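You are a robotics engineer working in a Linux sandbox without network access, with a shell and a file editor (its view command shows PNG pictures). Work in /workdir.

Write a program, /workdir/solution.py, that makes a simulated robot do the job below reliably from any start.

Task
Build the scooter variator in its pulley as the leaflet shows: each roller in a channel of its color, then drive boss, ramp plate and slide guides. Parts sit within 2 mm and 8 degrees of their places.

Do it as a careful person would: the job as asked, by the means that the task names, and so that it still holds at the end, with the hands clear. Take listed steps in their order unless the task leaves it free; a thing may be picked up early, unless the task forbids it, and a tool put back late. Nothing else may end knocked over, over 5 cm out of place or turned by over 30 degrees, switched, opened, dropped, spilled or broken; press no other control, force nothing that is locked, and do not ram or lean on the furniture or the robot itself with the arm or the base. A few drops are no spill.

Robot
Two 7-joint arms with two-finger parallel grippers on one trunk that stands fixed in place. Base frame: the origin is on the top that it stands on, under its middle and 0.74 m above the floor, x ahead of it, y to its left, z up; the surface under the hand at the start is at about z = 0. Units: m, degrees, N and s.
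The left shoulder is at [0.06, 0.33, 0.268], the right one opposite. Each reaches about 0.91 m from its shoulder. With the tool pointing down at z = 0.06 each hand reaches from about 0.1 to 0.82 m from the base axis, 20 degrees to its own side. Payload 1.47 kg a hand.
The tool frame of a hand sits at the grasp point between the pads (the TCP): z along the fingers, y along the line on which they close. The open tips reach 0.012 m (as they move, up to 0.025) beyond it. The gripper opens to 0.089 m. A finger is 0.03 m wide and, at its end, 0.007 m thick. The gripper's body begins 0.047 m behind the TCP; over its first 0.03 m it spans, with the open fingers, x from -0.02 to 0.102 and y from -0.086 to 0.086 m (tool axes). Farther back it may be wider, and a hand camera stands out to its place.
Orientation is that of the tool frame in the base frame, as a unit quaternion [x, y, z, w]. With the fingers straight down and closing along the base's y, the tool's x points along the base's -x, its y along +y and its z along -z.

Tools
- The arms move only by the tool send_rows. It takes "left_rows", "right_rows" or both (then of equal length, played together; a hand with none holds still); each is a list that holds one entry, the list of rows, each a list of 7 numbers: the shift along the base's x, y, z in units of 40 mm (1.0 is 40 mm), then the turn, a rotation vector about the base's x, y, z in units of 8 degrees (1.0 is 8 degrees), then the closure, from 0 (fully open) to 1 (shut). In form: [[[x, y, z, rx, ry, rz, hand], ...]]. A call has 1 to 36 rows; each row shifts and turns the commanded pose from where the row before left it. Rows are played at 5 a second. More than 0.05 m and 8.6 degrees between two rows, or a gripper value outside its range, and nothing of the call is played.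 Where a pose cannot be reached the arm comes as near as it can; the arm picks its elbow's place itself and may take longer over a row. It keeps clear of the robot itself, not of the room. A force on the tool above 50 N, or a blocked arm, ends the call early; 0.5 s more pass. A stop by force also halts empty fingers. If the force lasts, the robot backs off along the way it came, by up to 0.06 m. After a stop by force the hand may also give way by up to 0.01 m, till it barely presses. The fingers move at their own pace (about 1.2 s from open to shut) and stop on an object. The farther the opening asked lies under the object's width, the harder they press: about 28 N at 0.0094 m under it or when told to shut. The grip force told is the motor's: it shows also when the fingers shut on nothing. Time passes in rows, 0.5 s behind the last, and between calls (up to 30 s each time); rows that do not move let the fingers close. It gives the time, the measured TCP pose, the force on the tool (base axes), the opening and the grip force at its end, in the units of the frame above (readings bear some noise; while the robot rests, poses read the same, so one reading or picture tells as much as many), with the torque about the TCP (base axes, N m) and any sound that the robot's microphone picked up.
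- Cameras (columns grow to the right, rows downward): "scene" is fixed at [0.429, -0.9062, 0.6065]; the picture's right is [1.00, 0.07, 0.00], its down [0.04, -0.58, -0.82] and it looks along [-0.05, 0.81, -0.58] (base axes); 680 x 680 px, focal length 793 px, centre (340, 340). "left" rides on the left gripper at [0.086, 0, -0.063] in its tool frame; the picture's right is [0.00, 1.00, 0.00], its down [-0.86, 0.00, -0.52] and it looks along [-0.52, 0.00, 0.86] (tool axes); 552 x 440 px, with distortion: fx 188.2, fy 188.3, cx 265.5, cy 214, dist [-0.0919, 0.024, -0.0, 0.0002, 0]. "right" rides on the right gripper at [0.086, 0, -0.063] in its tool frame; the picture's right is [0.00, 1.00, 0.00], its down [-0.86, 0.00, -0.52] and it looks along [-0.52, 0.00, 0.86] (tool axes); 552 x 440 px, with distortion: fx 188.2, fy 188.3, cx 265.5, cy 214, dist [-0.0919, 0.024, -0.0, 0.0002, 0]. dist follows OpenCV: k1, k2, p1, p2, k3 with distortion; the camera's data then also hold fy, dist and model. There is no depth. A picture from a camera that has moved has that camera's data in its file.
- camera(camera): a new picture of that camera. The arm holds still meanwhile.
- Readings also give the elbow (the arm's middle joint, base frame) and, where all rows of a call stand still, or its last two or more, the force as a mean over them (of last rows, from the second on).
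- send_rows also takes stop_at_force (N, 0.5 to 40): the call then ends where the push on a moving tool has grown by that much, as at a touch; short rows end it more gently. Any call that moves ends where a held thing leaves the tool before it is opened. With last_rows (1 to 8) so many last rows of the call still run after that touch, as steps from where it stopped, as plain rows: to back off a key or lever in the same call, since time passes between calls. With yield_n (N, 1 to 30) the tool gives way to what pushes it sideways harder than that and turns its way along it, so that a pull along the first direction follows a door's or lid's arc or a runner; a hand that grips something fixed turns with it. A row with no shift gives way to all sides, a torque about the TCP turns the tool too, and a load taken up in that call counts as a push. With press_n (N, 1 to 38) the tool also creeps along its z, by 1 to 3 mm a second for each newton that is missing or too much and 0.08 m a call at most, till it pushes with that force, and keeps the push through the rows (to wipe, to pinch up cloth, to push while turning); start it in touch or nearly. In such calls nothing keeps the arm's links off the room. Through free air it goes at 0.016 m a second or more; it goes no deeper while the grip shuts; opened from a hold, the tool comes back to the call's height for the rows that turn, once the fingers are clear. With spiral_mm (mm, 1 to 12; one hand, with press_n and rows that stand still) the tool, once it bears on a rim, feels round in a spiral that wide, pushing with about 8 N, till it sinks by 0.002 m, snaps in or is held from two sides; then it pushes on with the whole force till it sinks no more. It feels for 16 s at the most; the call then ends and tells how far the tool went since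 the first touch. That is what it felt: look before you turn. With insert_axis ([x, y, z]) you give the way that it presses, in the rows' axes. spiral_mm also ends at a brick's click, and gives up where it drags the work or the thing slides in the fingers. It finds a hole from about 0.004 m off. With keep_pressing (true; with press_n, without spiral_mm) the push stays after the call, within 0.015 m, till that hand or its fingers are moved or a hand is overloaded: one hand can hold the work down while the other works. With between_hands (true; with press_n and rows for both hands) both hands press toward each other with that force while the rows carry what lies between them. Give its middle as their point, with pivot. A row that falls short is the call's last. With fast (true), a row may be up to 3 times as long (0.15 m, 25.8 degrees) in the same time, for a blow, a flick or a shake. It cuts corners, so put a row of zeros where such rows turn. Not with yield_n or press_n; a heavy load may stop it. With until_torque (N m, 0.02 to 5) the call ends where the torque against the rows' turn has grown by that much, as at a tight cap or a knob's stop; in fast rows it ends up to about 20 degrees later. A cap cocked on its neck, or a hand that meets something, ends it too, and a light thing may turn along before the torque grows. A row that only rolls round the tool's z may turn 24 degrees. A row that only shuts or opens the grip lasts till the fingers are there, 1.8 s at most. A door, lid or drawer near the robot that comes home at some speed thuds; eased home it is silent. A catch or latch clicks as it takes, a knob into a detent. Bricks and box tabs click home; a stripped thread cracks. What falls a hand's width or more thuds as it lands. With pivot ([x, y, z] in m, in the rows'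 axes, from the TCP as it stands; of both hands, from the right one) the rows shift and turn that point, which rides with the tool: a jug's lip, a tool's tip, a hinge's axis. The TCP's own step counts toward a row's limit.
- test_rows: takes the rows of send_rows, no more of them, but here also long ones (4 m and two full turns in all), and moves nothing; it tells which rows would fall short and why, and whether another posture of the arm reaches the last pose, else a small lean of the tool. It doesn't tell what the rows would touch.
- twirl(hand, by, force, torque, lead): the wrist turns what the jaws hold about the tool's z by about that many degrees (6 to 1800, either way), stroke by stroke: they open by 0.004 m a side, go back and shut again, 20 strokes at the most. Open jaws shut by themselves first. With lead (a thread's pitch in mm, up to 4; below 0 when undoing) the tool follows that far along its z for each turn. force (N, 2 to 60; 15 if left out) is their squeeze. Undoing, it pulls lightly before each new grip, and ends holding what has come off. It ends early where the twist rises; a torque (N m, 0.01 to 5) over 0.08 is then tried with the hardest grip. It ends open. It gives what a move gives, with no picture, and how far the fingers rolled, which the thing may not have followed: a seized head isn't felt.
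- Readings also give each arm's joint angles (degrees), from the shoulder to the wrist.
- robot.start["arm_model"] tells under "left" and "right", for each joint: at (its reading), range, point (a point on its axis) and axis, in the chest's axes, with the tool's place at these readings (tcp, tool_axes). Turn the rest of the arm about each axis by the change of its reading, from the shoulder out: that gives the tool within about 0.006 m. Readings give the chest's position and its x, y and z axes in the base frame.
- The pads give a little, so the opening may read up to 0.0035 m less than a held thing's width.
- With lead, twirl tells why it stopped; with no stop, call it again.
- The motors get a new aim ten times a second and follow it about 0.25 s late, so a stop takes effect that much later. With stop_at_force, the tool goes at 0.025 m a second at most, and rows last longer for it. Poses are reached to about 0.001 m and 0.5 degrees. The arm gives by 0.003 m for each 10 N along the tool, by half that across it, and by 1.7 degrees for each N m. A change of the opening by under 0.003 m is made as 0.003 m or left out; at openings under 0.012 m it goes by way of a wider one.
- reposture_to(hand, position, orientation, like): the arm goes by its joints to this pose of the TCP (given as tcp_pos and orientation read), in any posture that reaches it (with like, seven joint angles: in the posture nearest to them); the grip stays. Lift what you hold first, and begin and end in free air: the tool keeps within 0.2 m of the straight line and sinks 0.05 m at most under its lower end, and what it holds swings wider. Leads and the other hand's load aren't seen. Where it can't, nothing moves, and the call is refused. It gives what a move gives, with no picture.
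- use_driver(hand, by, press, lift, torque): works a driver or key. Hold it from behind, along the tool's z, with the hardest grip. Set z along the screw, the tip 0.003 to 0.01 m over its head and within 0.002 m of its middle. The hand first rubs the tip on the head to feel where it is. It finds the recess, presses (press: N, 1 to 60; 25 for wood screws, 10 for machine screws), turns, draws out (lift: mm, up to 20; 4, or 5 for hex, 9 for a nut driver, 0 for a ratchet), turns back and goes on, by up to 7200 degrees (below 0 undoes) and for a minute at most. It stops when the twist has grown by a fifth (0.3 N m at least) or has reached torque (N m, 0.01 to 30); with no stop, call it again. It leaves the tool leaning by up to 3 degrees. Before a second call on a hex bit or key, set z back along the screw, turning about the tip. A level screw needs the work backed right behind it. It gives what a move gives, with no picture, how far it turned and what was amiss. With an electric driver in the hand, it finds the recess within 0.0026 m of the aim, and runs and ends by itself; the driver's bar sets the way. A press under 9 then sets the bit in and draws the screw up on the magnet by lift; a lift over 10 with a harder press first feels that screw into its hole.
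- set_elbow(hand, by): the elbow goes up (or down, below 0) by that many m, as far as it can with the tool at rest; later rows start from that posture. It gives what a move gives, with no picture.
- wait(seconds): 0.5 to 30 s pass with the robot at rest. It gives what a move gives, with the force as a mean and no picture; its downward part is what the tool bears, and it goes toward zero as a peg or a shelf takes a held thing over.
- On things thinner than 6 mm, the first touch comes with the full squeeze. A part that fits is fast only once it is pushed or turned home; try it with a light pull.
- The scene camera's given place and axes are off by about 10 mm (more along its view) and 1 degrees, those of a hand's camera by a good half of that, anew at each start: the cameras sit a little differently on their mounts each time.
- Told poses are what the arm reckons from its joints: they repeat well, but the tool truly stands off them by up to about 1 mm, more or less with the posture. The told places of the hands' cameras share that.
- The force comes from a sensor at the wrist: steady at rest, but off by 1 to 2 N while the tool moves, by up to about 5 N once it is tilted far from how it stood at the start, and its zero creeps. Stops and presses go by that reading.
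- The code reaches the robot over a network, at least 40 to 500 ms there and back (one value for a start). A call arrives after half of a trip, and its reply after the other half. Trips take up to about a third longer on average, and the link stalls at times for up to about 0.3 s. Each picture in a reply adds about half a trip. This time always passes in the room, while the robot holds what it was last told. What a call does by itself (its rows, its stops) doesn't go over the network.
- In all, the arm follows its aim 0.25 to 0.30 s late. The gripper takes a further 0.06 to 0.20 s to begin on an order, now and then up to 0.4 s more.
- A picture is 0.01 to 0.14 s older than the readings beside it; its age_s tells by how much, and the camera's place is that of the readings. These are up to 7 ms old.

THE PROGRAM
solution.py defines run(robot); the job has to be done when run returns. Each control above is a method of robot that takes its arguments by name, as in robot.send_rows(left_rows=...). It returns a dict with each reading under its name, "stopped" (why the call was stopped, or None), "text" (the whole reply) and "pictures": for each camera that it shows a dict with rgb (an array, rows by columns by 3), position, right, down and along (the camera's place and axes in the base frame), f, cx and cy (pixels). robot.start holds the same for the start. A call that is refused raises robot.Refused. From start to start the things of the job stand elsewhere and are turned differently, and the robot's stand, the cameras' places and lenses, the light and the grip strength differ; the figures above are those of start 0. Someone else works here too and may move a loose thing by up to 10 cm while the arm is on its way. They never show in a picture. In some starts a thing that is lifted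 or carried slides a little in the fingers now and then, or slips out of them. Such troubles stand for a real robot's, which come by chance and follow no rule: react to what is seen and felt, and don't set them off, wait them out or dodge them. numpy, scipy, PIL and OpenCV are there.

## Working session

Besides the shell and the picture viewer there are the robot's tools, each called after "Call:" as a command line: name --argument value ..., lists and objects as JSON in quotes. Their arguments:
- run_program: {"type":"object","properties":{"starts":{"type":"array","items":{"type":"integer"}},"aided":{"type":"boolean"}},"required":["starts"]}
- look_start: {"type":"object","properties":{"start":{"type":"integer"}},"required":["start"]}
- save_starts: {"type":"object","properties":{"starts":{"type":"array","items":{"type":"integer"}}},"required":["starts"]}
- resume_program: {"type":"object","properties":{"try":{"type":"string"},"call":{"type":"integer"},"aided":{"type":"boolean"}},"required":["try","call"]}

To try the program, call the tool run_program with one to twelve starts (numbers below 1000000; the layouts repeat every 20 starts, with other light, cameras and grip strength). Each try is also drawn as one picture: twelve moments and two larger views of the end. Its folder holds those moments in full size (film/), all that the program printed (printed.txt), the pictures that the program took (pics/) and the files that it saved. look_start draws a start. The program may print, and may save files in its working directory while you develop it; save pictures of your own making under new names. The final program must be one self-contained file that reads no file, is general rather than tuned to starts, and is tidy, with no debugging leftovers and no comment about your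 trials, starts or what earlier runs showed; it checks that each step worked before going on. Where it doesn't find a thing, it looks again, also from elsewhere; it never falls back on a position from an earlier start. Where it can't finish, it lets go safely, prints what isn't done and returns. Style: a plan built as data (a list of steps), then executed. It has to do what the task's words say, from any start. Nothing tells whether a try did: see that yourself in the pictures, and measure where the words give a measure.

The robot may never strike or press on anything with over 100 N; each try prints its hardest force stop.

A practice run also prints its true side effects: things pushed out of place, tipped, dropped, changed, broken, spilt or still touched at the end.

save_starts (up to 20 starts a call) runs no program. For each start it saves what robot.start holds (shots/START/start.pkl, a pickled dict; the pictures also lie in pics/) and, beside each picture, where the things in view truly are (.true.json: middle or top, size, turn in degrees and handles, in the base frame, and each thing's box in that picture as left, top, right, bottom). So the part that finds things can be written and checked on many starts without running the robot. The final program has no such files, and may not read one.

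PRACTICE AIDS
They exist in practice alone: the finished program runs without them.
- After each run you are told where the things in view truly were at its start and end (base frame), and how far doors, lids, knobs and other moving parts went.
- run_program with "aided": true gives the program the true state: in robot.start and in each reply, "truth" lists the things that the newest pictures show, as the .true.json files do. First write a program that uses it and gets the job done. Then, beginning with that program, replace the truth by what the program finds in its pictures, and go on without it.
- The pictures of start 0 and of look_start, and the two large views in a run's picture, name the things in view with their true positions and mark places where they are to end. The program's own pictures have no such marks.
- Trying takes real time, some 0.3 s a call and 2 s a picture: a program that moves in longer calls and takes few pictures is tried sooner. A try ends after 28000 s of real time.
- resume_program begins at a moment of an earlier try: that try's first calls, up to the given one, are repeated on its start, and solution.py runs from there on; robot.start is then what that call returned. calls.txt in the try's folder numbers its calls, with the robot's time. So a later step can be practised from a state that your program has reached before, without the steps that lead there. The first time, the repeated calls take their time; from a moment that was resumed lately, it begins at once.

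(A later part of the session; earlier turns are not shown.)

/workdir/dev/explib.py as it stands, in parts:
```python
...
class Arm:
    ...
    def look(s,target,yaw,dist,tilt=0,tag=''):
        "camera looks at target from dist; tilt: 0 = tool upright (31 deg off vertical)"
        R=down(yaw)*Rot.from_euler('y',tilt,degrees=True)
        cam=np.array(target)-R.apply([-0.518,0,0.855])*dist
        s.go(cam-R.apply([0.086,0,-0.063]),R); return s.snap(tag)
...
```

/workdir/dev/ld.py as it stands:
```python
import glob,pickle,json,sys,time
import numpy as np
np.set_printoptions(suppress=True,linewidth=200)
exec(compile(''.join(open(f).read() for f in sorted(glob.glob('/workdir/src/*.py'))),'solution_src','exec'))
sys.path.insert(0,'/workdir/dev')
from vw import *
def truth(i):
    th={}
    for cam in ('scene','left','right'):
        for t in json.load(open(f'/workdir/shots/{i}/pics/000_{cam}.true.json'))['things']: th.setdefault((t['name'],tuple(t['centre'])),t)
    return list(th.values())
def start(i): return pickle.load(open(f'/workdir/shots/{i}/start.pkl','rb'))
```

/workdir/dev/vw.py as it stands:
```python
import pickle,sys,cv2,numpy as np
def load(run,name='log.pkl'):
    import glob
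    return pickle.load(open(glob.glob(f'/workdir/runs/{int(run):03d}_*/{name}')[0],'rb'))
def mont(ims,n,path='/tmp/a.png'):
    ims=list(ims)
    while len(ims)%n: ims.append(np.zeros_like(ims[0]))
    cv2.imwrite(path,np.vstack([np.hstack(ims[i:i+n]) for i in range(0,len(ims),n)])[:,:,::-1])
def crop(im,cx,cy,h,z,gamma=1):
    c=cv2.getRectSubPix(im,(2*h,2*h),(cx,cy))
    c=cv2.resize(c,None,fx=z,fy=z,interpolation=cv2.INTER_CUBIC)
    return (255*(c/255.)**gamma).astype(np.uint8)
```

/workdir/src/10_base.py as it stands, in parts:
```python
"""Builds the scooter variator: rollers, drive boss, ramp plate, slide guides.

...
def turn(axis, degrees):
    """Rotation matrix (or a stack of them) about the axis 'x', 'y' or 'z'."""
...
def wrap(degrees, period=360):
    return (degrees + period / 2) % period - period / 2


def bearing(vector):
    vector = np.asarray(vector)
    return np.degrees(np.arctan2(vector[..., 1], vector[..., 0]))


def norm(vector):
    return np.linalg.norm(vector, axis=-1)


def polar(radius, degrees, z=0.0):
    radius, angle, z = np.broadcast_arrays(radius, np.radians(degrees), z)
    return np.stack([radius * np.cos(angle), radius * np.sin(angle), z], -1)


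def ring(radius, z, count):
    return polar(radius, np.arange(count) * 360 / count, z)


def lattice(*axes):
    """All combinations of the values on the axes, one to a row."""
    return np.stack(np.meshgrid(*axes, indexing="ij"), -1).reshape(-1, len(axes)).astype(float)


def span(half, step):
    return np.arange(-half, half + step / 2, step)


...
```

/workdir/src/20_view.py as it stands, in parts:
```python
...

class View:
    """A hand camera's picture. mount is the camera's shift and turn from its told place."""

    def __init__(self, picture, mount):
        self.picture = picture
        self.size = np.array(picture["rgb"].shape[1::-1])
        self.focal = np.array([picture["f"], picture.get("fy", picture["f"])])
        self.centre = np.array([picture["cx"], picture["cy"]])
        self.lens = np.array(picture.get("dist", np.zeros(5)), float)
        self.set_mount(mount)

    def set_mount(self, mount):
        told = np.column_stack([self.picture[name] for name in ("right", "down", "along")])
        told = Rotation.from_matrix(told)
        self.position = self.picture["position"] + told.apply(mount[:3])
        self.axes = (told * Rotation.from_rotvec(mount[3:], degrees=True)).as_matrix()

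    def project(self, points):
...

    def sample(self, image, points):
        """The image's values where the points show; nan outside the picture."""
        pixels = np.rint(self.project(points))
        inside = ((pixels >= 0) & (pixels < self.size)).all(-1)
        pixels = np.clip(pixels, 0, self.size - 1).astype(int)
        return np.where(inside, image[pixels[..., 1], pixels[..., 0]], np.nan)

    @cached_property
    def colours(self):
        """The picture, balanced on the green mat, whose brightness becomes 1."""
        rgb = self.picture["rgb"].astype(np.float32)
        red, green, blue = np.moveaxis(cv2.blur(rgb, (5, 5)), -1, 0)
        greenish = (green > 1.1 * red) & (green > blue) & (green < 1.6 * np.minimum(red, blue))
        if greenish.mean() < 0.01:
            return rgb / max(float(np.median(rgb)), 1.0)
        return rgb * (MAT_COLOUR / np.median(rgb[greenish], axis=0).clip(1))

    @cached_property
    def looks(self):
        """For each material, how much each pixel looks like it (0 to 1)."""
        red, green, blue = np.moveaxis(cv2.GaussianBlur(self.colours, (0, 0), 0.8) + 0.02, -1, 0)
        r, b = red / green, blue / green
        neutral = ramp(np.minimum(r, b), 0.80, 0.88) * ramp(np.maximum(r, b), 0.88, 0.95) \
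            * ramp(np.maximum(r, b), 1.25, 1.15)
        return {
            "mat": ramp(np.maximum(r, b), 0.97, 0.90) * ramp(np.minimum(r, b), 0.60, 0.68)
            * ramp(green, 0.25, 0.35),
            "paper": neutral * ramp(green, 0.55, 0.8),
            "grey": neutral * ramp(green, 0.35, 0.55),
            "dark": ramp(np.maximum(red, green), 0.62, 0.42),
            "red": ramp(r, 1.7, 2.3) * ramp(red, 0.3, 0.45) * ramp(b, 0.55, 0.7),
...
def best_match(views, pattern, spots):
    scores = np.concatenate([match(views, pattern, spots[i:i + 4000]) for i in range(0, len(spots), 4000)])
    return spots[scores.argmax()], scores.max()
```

View /tmp/a.png

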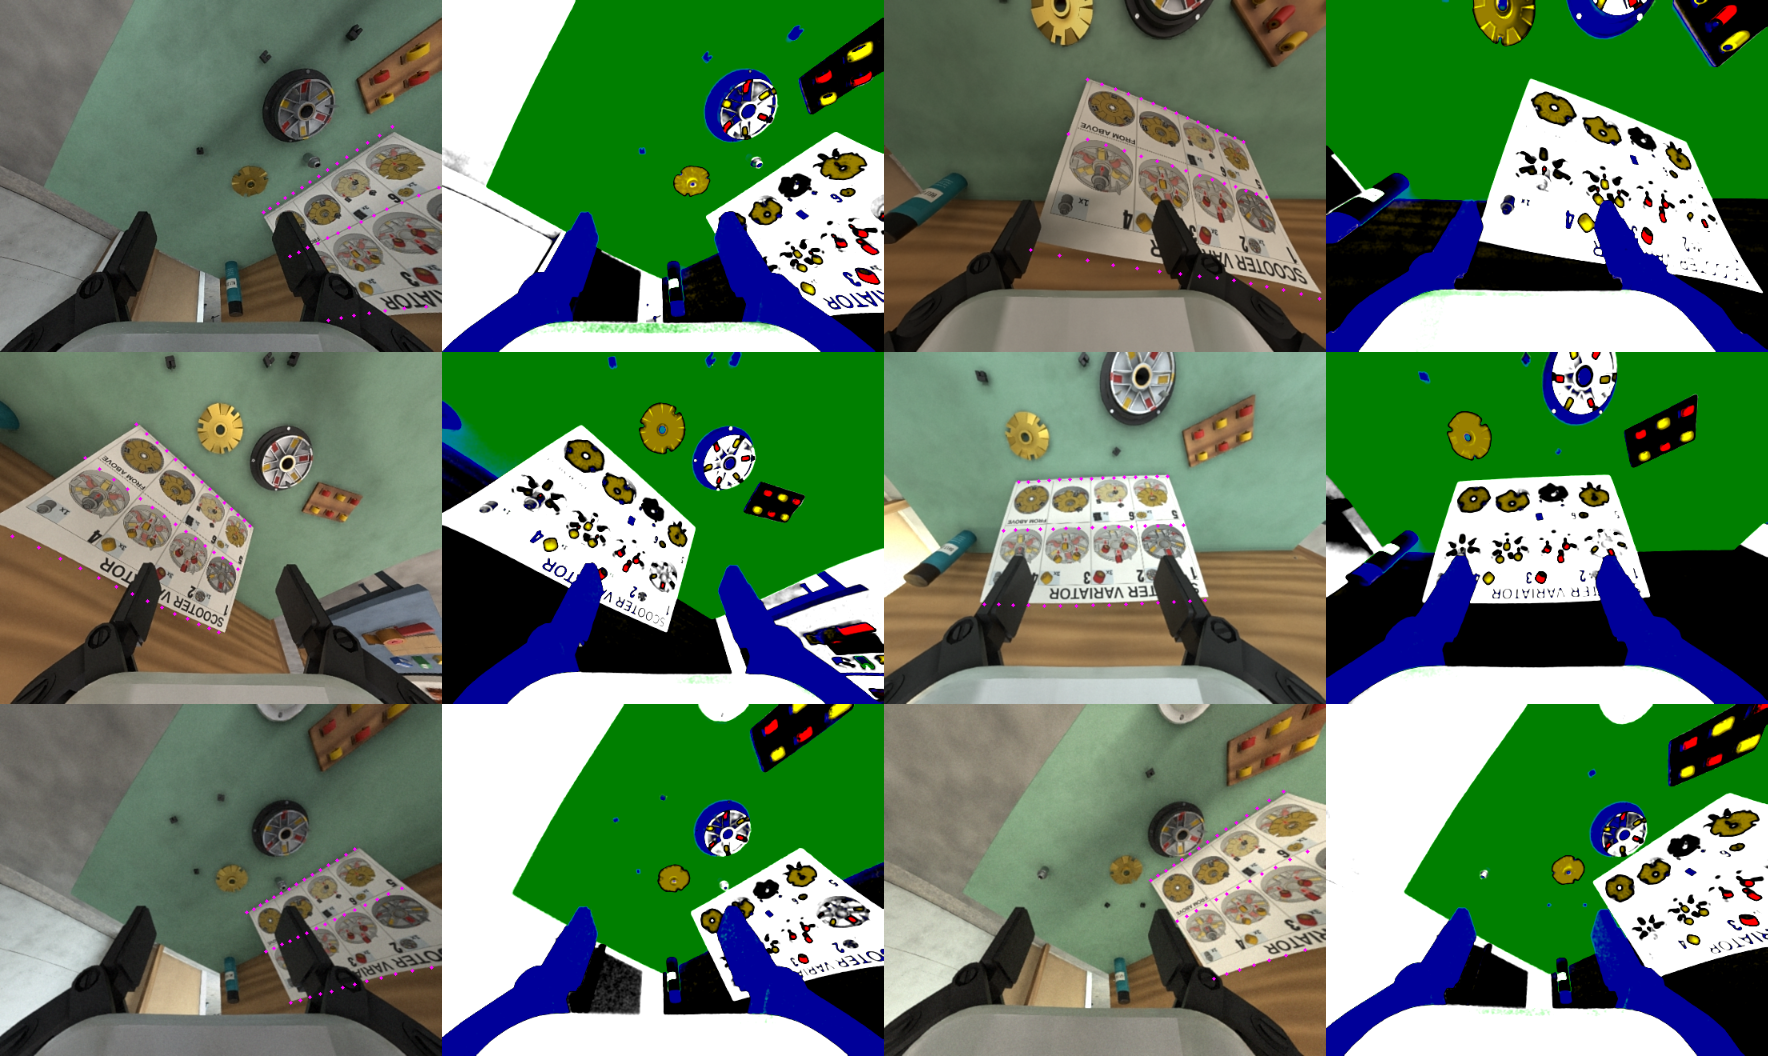

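```bash
cd /workdir && cat > src/22_shapes.py <<'E'
# ---------------------------------------------------------------- the parts' shapes

@dataclass
class Solid:
    """A band between two loops of points, with a shade label for each face."""
    lower: np.ndarray
    upper: np.ndarray
    sides: list
    ends: tuple


def tube(radius, z0, z1, sides, ends, count=24):
    return Solid(ring(radius, z0, count) * MM, ring(radius, z1, count) * MM,
                 [sides[i * len(sides) // count] for i in range(count)], ends)


def slotted(back, half_width, half_slot, z):
    half = [(back, half_width), (7.5, half_width), (7.5, half_slot), (-0.5, half_slot)]
    return np.array([(x, -y, z) for x, y in half] + [(x, y, z) for x, y in half[::-1]]) * MM


def plate_outline(z):
    """The plate's rim, dipping at the six ramps, with a notch at 0, 120 and 240 degrees."""
    notch = [(52.75, -5.15, z), (41, -5.15, z), (41, 5.15, z), (52.75, 5.15, z)]
    angles = np.array([12, 17, 30, 43, 48, 60, 72, 77, 90, 103, 108])
    dips = 6.5 * (abs(wrap(angles - 30, 60)) < 15)
    third = np.vstack([notch, polar(53, angles, z - dips)])
    return np.vstack([third @ turn("z", angle).T for angle in (0, 120, 240)]) * MM


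GUIDE_SIDES = [1, 2, 5, 6, 7, 2, 3, 4]
SHAPES = {
    "roller": [tube(10, -7.5, 7.5, [1], (2, 2))],
    "boss": [tube(13, 0, 32.5, [1, 2, 3, 4, 5, 6], (7, 7)), tube(16, 32.5, 34, [7], (7, 8)),
             tube(10, 34, 48.5, [9, 10, 11, 12, 13, 14], (7, 7)), tube(9.3, 48.5, 50, [15], (7, 16)),
             tube(5.8, 50, 50.01, [17], (17, 17))],
    "plate": [Solid(plate_outline(6.5), plate_outline(9), [1] * 45, (1, 1)),
              tube(16, 9, 19, [1], (1, 1)), tube(11, 19, 19.01, [2], (2, 2))],
    "guide": [Solid(slotted(-4.5, 4.4, 3.1, 0), slotted(-4.5, 5, 2.2, 5), GUIDE_SIDES, (8, 8)),
              Solid(slotted(-7.5, 8.5, 2.2, 5), slotted(-7.5, 8.5, 2.2, 15), GUIDE_SIDES, (8, 9))],
}


def frame(axes=np.eye(3), origin=(0, 0, 0)):
    matrix = np.eye(4)
    matrix[:3, :3], matrix[:3, 3] = axes, origin
    return matrix


def carry(matrix, points):
    return np.asarray(points) @ matrix[:3, :3].T + matrix[:3, 3]


def corners(shape):
    return np.vstack([loop for solid in shape for loop in (solid.lower, solid.upper)])


class Window:
    """The part of a view round a shape, to be compared with drawings of that shape."""
    FINE = 5

    def __init__(self, view, image, shape, where, margin):
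        self.view, self.shape = view, shape
        pixels = view.project(carry(where, corners(shape)))
        self.low = np.clip(pixels.min(0) - margin, 0, view.size - 2).astype(int)
        high = np.clip(pixels.max(0) + margin + 1, self.low + 2, view.size).astype(int)
        self.size = high - self.low
        crop = np.s_[self.low[1]:high[1], self.low[0]:high[0]]
        self.image = np.atleast_3d(image[crop]).astype(np.float32)
        outline = np.zeros(self.size[::-1], np.uint8)
        cv2.fillConvexPoly(outline, cv2.convexHull(np.int32(pixels - self.low)), 1)
        near = cv2.distanceTransform(1 - outline, cv2.DIST_L2, 3) <= margin
        self.used = near & view.clear[crop]

    def labels(self, where):
        canvas = np.zeros(self.size[::-1] * self.FINE, np.uint8)
        eye = carry(np.linalg.inv(where), self.view.position)
        for solid in sorted(self.shape, key=lambda s: -abs(eye[2] - (s.lower + s.upper)[:, 2].mean() / 2)):
            pixels = self.view.project(carry(where, [solid.lower, solid.upper]))
            lower, upper = np.rint(((pixels - self.low + 0.5) * self.FINE - 0.5) * 16).astype(np.int32)
            after = np.roll(np.arange(len(lower)), -1)
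            middles = (solid.lower + solid.lower[after]) / 2
            normals = np.cross(solid.lower[after] - solid.lower, solid.upper - solid.lower)
            facing = ((eye - middles) * normals).sum(1) > 0
            for i in np.argsort(-norm(middles - eye)):
                if facing[i]:
                    quad = np.array([lower[i], lower[after[i]], upper[after[i]], upper[i]])
                    cv2.fillConvexPoly(canvas, quad, solid.sides[i], shift=4)
            if eye[2] < solid.lower[:, 2].min():
                cv2.fillPoly(canvas, [lower], solid.ends[0], shift=4)
            if eye[2] > solid.upper[:, 2].max():
                cv2.fillPoly(canvas, [upper], solid.ends[1], shift=4)
        return canvas

    def blurred(self, image, sigma):
        return cv2.GaussianBlur(image, (0, 0), sigma).reshape(*self.used.shape, -1)[self.used]

    def drawing(self, labels, shades, sigma):
        shrunk = cv2.resize(shades[labels], tuple(self.size), interpolation=cv2.INTER_AREA)
        return self.blurred(shrunk, np.hypot(sigma, 0.5))

    def compare(self, where, sigma):
        """The shade of each face that fits best, and what then remains of the picture."""
        labels = self.labels(where)
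        present = np.flatnonzero(np.bincount(labels.ravel()))
        cover = np.hstack([self.drawing(labels, np.float32(np.arange(20) == k), sigma) for k in present])
        seen = self.blurred(self.image, sigma)
        shades = np.zeros((20, seen.shape[1]), np.float32)
        shades[:] = mean = seen.mean(0) if len(seen) else 0
        shades[present] += np.linalg.solve(cover.T @ cover + 0.05 * np.eye(len(present)), cover.T @ (seen - mean))
        return shades, seen - cover @ shades[present], seen - mean


@dataclass
class Fit:
    where: np.ndarray
    misfit: float       # the share of the picture's contrast that the shape leaves unexplained
    shades: np.ndarray


def nudged(where, twist, pivot):
    axes = Rotation.from_rotvec(twist[3:], degrees=True).as_matrix()
    return frame(axes, pivot - axes @ pivot + twist[:3]) @ where


def shift(direction, leeway=0.01):
    """A freedom for fit_shape: (trial step, likely size in steps)."""
    return np.r_[np.asarray(direction) * 0.3 * MM, 0, 0, 0], leeway / (0.3 * MM)


def spin(axis, leeway=30.0):
    return np.r_[0, 0, 0, np.asarray(axis) * 0.8], leeway / 0.8


ON_TOP = (shift([1, 0, 0]), shift([0, 1, 0]), spin(UP))


def fit_shape(views, paint, shape, where, freedoms=ON_TOP, blurs=(2.5, 1.3, 0.6)):
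    """Moves the shape, within its freedoms, till its drawing matches paint(view) in all views."""
    steps = np.array([step for step, _ in freedoms])
    stiffness = np.array([leeway for _, leeway in freedoms]) ** -2.0
    start, pivot = where, carry(where, corners(shape)).mean(0)
    moved = np.zeros(len(steps))
    images = [paint(view) for view in views]
    for sigma in blurs:
        windows = [Window(v, image, shape, where, 3 + 3 * sigma) for v, image in zip(views, images)]
        for _ in range(6):
            normal, pull = np.diag(stiffness), -stiffness * moved
            compared = [window.compare(where, sigma) for window in windows]
            for window, (shades, rest, _) in zip(windows, compared):
                if not len(rest):
                    continue
                ends = [[window.drawing(window.labels(nudged(start, (moved + way * unit) @ steps, pivot)), shades, sigma)
                         for way in (1, -1)] for unit in np.eye(len(steps))]
                slopes = np.array([(plus - minus).ravel() / 2 for plus, minus in ends])
                noise = (rest ** 2).mean() + 1e-6
                weights = 1 / (noise + rest.ravel() ** 2 / 6) / (8 + 12 * sigma ** 2)
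                normal = normal + (slopes * weights) @ slopes.T
                pull = pull + (slopes * weights) @ rest.ravel()
            change = np.linalg.solve(normal, pull)
            moved = moved + change / max(1, abs(change).max() / (5 * sigma))
            where = nudged(start, moved @ steps, pivot)
            if abs(change).max() < 0.15 * sigma:
                break
    misfit = sum((rest ** 2).sum() for _, rest, _ in compared) + 1e-6
    return Fit(where, misfit / (sum((all_ ** 2).sum() for _, _, all_ in compared) + 1e-6), compared[-1][0])


E
cat > src/24_pulley.py <<'E'
# ---------------------------------------------------------------- the pulley

RIM_Z, HUB_Z, FIN_Z = 45.0 * MM, 46.0 * MM, 60.0 * MM
CHANNELS = {"red": (0, 120, 240), "yellow": (60, 180, 300)}
FINS = (30, 150, 270)


def mark_edges():
    """Points on the edges of the colour marks: (points, outward, along, whether on the rim)."""
    rows = []
    for inner, outer, half, count, on_rim in (((56.9, 45.0), (60.0, 45.0), 6.05, 2, True),
                                              ((36.3, 28.2), (54.2, 34.5), 5.9, 4, False)):
        inner, outer = (np.array([r, 0, z]) * MM for r, z in (inner, outer))
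        radial, across = (outer - inner) / norm(outer - inner), np.array([0, 1.0, 0])
        for side in (-1, 1):
            for t in np.linspace(0.25, 0.75, count):
                rows.append((inner + t * (outer - inner) + side * half * MM * across, side * across, radial, on_rim))
            for t in (-0.55, 0, 0.55):
                rows.append(((outer if side > 0 else inner) + t * half * MM * across, side * radial, across, on_rim))
    turns = turn("z", np.arange(0, 360, 60))
    *vectors, on_rim = map(np.array, zip(*rows))
    return *(np.vstack([v @ t.T for t in turns]) for v in vectors), np.tile(on_rim, 6)


MARK_POINTS, MARK_OUTWARD, MARK_ALONG, MARK_ON_RIM = mark_edges()


def pulley_frame(spot):
    """spot is (x, y, yaw of a red channel, height offset)."""
    return frame(turn("z", spot[2]), [spot[0], spot[1], spot[3]])


def hidden_in_pulley(eye, points):
    """Which points the pulley's own rim, hub or walls hide from the eye (in its frame)."""
    ways = (eye - points) / norm(eye - points)[:, None]
    path = points[:, None] + ways[:, None] * np.arange(0.004, 0.04, 0.001)[:, None]
    radius, z = norm(path[..., :2]), path[..., 2]
    aside = abs(radius * np.sin(np.radians(wrap(bearing(path), 60))))
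    walls = (abs(aside - 0.0095) < 0.002) & (z < 0.0345 + 0.13 * radius) & (radius < 0.06)
    return (walls | ((z < HUB_Z) & ((radius < 0.021) | (abs(radius - 0.058) < 0.003)))).any(1)


def find_mark_edges(view, spot, reach, rim_only):
    """Where the marks' edges show, near their expected places: (indices, pixels, normals)."""
    where = pulley_frame(spot)
    points = carry(where, MARK_POINTS)
    pixels = view.project(points)
    along, outward = (view.project(carry(where, MARK_POINTS + 1e-4 * way)) - pixels
                      for way in (MARK_ALONG, MARK_OUTWARD))
    normals = along[:, ::-1] * [1, -1] / norm(along)[:, None]
    normals *= np.sign((normals * outward).sum(1))[:, None]
    offsets = span(reach + 0.75, 0.25)
    line = pixels[:, None] + normals[:, None] * offsets[:, None]
    warmth = view.colours[..., 0] - view.colours[..., 2]
    profile = map_coordinates(warmth, [line[..., 1], line[..., 0]], order=3, prefilter=False)
    fall, offsets = profile[:, :-4] - profile[:, 4:], offsets[2:-2]
    peak = fall[:, 1:-1].argmax(1) + 1
    before, top, after = (fall[np.arange(len(peak)), peak + k] for k in (-1, 0, 1))
    found = offsets[peak] + 0.125 * (before - after) / np.minimum(before - 2 * top + after, -1e-9)
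    good = (top >= np.maximum(before, after)) & (top > 0.05) & (view.sample(view.clear, points) > 0)
    eye = carry(np.linalg.inv(where), view.position)
    good &= MARK_ON_RIM | (~hidden_in_pulley(eye, MARK_POINTS) & (not rim_only))
    return np.flatnonzero(good), (pixels + normals * found[:, None])[good], normals[good]


def fit_pulley(views, spots, mount=None, rim_only=False):
    """Refines the pulley's spot, starting from one guess for each view.

    With a mount, that is refined too and set on the views. Returns (spot, mount, the number
    of edges per view that agree)."""
    spot, calibrating = np.mean(spots, 0), mount is not None
    scale = np.array([MM, MM, 1, MM] + [MM, MM, MM, 1, 1, 1] * calibrating)
    origin = np.r_[spot[:3], 0, np.zeros(6 * calibrating)]
    leeway = np.array([50, 50, 50, 0.01 if calibrating else 1.0] + [10, 10, 10, 2, 2, 2] * calibrating)
    values = (np.r_[spot, mount if calibrating else []] - origin) / scale

    def errors(values):
        now = origin + values * scale
        points = carry(pulley_frame(now[:4]), MARK_POINTS)
        result = []
        for view, (which, pixels, normals) in zip(views, edges):
            if calibrating:
                view.set_mount(now[4:])
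            result.append(((view.project(points[which]) - pixels) * normals).sum(1))
        return np.concatenate(result + [0.3 * values / leeway])

    for reach in (2.5, 1.5, 1.25):
        edges = [find_mark_edges(view, guess, reach, rim_only) for view, guess in zip(views, spots)]
        values = least_squares(errors, values, loss="soft_l1", f_scale=0.15).x
        agreeing = (abs(errors(values)[:-len(values)]) < 0.5).sum() / len(views)
        now = origin + values * scale
        spots = [now[:4]] * len(views)
    return now[:4], now[4:], agreeing


def marks_pattern(rim_only=False):
    pattern = []
    for colour, angles in CHANNELS.items():
        turns = [turn("z", angle).T for angle in angles]
        rim = np.vstack([polar(58.4 * MM, [-3.5, 0, 3.5], RIM_Z) @ t for t in turns])
        floor = np.array([(r, y, 0.0155 + 0.35 * r) for r, y in lattice([0.039, 0.045, 0.051], [-0.004, 0.004])])
        material = "gold" if colour == "yellow" else colour
        pattern.append((rim, material, 1))
        if not rim_only:
            pattern.append((np.vstack([floor @ t for t in turns]), material, 1))
    return pattern


def spot_pulley(views, spots):
    """The pulley's rough place among the spots, by its round look."""
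    pattern = [(ring(0.005, 0.04, 5), "dark", 1), (ring(0.045, 0.032, 24), "red", 3),
               (ring(0.045, 0.032, 24), "gold", 1), (ring(0.028, 0.035, 12), "grey", 1),
               (ring(0.05, 0.04, 16), "mat", -1), (ring(0.073, 0.008, 16), "dark", 1),
               (ring(0.11, 0.0, 16), "mat", 1), (ring(0.028, 0.035, 12), "gold", -2)]
    return best_match(views, pattern, spots)


def match_marks(view, centre, reach, yaws, rim_only=False):
    """The spot near centre at which the colour marks fit the view best."""
    pattern = marks_pattern(rim_only)
    spots = lattice(span(reach, 0.002), span(reach, 0.002), yaws) + [*centre[:2], 0]
    spot, _ = best_match([view], pattern, spots)
    spot, score = best_match([view], pattern, spot + lattice(span(0.002, 0.0005), span(0.002, 0.0005), span(3, 0.75)))
    return np.r_[spot, 0.0], score / len(pattern)


E
python3 - <<'E'
s=open('/workdir/src/20_view.py').read()
s=s.replace('''    def __init__(self, picture, mount):
        self.picture = picture
''','''    def __init__(self, picture, mount, tool=None, opening=None):
        self.picture, self.tool, self.opening = picture, tool, opening
''')
s=s.replace('''    @cached_property
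    def colours(self):''','''    @cached_property
    def clear(self):
        """Where the hand's own fingers and body do not show."""
        clear = np.ones(self.size[::-1], np.uint8)
        clear[int(0.75 * self.size[1]):] = 0
        if self.tool is not None:
            pad, tip = self.opening / 2, finger_reach(self.opening)
            for side in (-1, 1):
                finger = [(x, side * y, z) for x in (-0.0165, 0.0165) for y, z in (
                    (pad - 0.0008, tip + 0.001), (pad + 0.009, tip + 0.001), (pad + 0.016, tip - 0.035),
                    (pad - 0.0008, -0.05), (pad + 0.05, -0.05))]
                cv2.fillConvexPoly(clear, cv2.convexHull(np.int32(self.project(carry(self.tool, finger)))), 0)
        return clear > 0

    @cached_property
    def colours(self):''')
s=s.replace('''class View:''','''def finger_reach(opening):
    """How far the finger tips stand out beyond the TCP."""
    return 0.0255 - 0.0135 * (opening / 0.089) ** 3


class View:''')
open('/workdir/src/20_view.py','w').write(s)
E
cat > /tmp/t.py <<'E'
exec(open('/workdir/dev/ld.py').read())
def mk(l,m=np.zeros(6)): return View(l['pic'],m,frame(Rotation.from_quat(l['quat']).as_matrix(),l['p']),l['w'])
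L=load(4); V=[mk(L[i]) for i in (2,4,6,8,11,13)]
t0=time.time()
sp,sc=spot_pulley(V[:1],lattice(np.arange(.1,.6,.006),span(.5,.006),[0])); print(sp,sc,time.time()-t0)
S=[match_marks(v,sp,.016,np.arange(0,120,3)) for v in V]; print(S,time.time()-t0)
spot,m,n=fit_pulley(V,[s for s,_ in S],np.zeros(6)); print(spot.round(5),m.round(4),n,time.time()-t0)
for v in V: print(((fit_pulley([v],[spot])[0]-spot)*[1000,1000,1,1000]).round(2),((fit_pulley([v],[spot],rim_only=True)[0]-spot)*[1000,1000,1,1000]).round(2))
L=load(3); ims=[]
def show(v,shape,where,paint,z=4):
    w=Window(v,paint(v),shape,where,6); sh,rest,al=w.compare(where,.5); lab=w.labels(where)
    im=v.picture['rgb'][w.low[1]:w.low[1]+w.size[1],w.low[0]:w.low[0]+w.size[0]]
    im=(255*(cv2.resize(im,None,fx=5,fy=5,interpolation=cv2.INTER_CUBIC)/255.)**.55).astype(np.uint8); e=cv2.morphologyEx(lab,cv2.MORPH_GRADIENT,np.ones((2,2)))>0; im[e]=(0,255,255)
    im[np.kron(~w.used,np.ones((5,5)))>0]//=2
    s=300/max(im.shape[:2]); im=cv2.resize(im,None,fx=s,fy=s,interpolation=cv2.INTER_AREA); o=np.zeros((300,300,3),np.uint8); o[:im.shape[0],:im.shape[1]]=im; return o
for tag,k,w0,paint in (('slide guide','guide',frame(turn('z',-170),[.464,-.433,0]),lambda v:v.colours),('ramp plate','plate',frame(turn('z',-127),[.563,-.292,0]),lambda v:v.looks['gold']),('drive boss','boss',frame(turn('z',0),[.481,-.142,0]),lambda v:v.colours)):
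    for l in L:
        if l['tag']==tag:
            t0=time.time(); v=mk(l,m); f=fit_shape([v],paint,SHAPES[k],w0); print(k,(f.where[:3,3]*1000).round(2),bearing(f.where[:3,0]).round(2),round(f.misfit,3),round(time.time()-t0,2)); ims.append(show(v,SHAPES[k],f.where,paint))
mont(ims,6)
E
python3 /tmp/t.py
```

```text
[ 0.364 -0.2    0.   ] 3.798460225264231 0.18937253952026367
[(array([ 0.36 , -0.204, 75.   ,  0.   ]), np.float64(0.7931011385387845)), (array([ 0.356 , -0.2025, 75.75  ,  0.    ]), np.float64(0.8105867107709249)), (array([ 0.353 , -0.2055, 75.75  ,  0.    ]), np.float64(0.7079278031984966)), (array([ 0.352 , -0.2105, 75.75  ,  0.    ]), np.float64(0.7133191625277201)), (array([ 0.3555, -0.213 , 75.75  ,  0.    ]), np.float64(0.6551399098502265)), (array([ 0.3585, -0.2135, 76.5   ,  0.    ]), np.float64(0.7911470068825615))] 0.6064884662628174
[ 0.35721 -0.20839 87.27985  0.     ] [-0.0165 -0.0023  0.0009  0.267   5.8925 -9.679 ] 114.0 0.8988471031188965
[ 0.06 -0.13  0.    0.14] [ 0.05 -0.09  0.    0.02]
[-0.06  0.07 -0.01  0.21] [-0.08  0.11 -0.01  0.15]
[ 0.1  -0.17  0.07  0.04] [ 0.09 -0.19  0.04 -0.  ]
[-0.17 -0.04 -0.01 -0.24] [-0.2  -0.04 -0.06 -0.21]
[ 0.01  0.07 -0.04 -0.08] [-0.01  0.02 -0.01 -0.07]
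[-0.   -0.02 -0.03 -0.07] [-0.   -0.06 -0.03 -0.12]
guide [ 463.46 -435.46    0.  ] -165.14 0.135 0.12
guide [ 462.16 -434.56    0.  ] -162.77 0.16 0.13
guide [ 462.41 -433.88    0.  ] -164.43 0.132 0.15
guide [ 465.15 -435.25    0.  ] -166.09 0.138 0.15
plate [ 561.88 -293.06    0.  ] -117.79 0.114 0.2
plate [ 561.53 -292.87    0.  ] -117.47 0.113 0.16
plate [ 561.51 -292.82    0.  ] -117.49 0.115 0.18
plate [ 563.07 -293.04    0.  ] -117.79 0.115 0.15
boss [ 480.17 -143.39    0.  ] 2.35 0.28 0.28
boss [ 480.3  -143.11    0.  ] -13.74 0.312 0.35
boss [ 480.33 -143.14    0.  ] -10.32 0.309 0.28
boss [ 480.37 -144.31   -0.  ] -4.63 0.309 0.34
```

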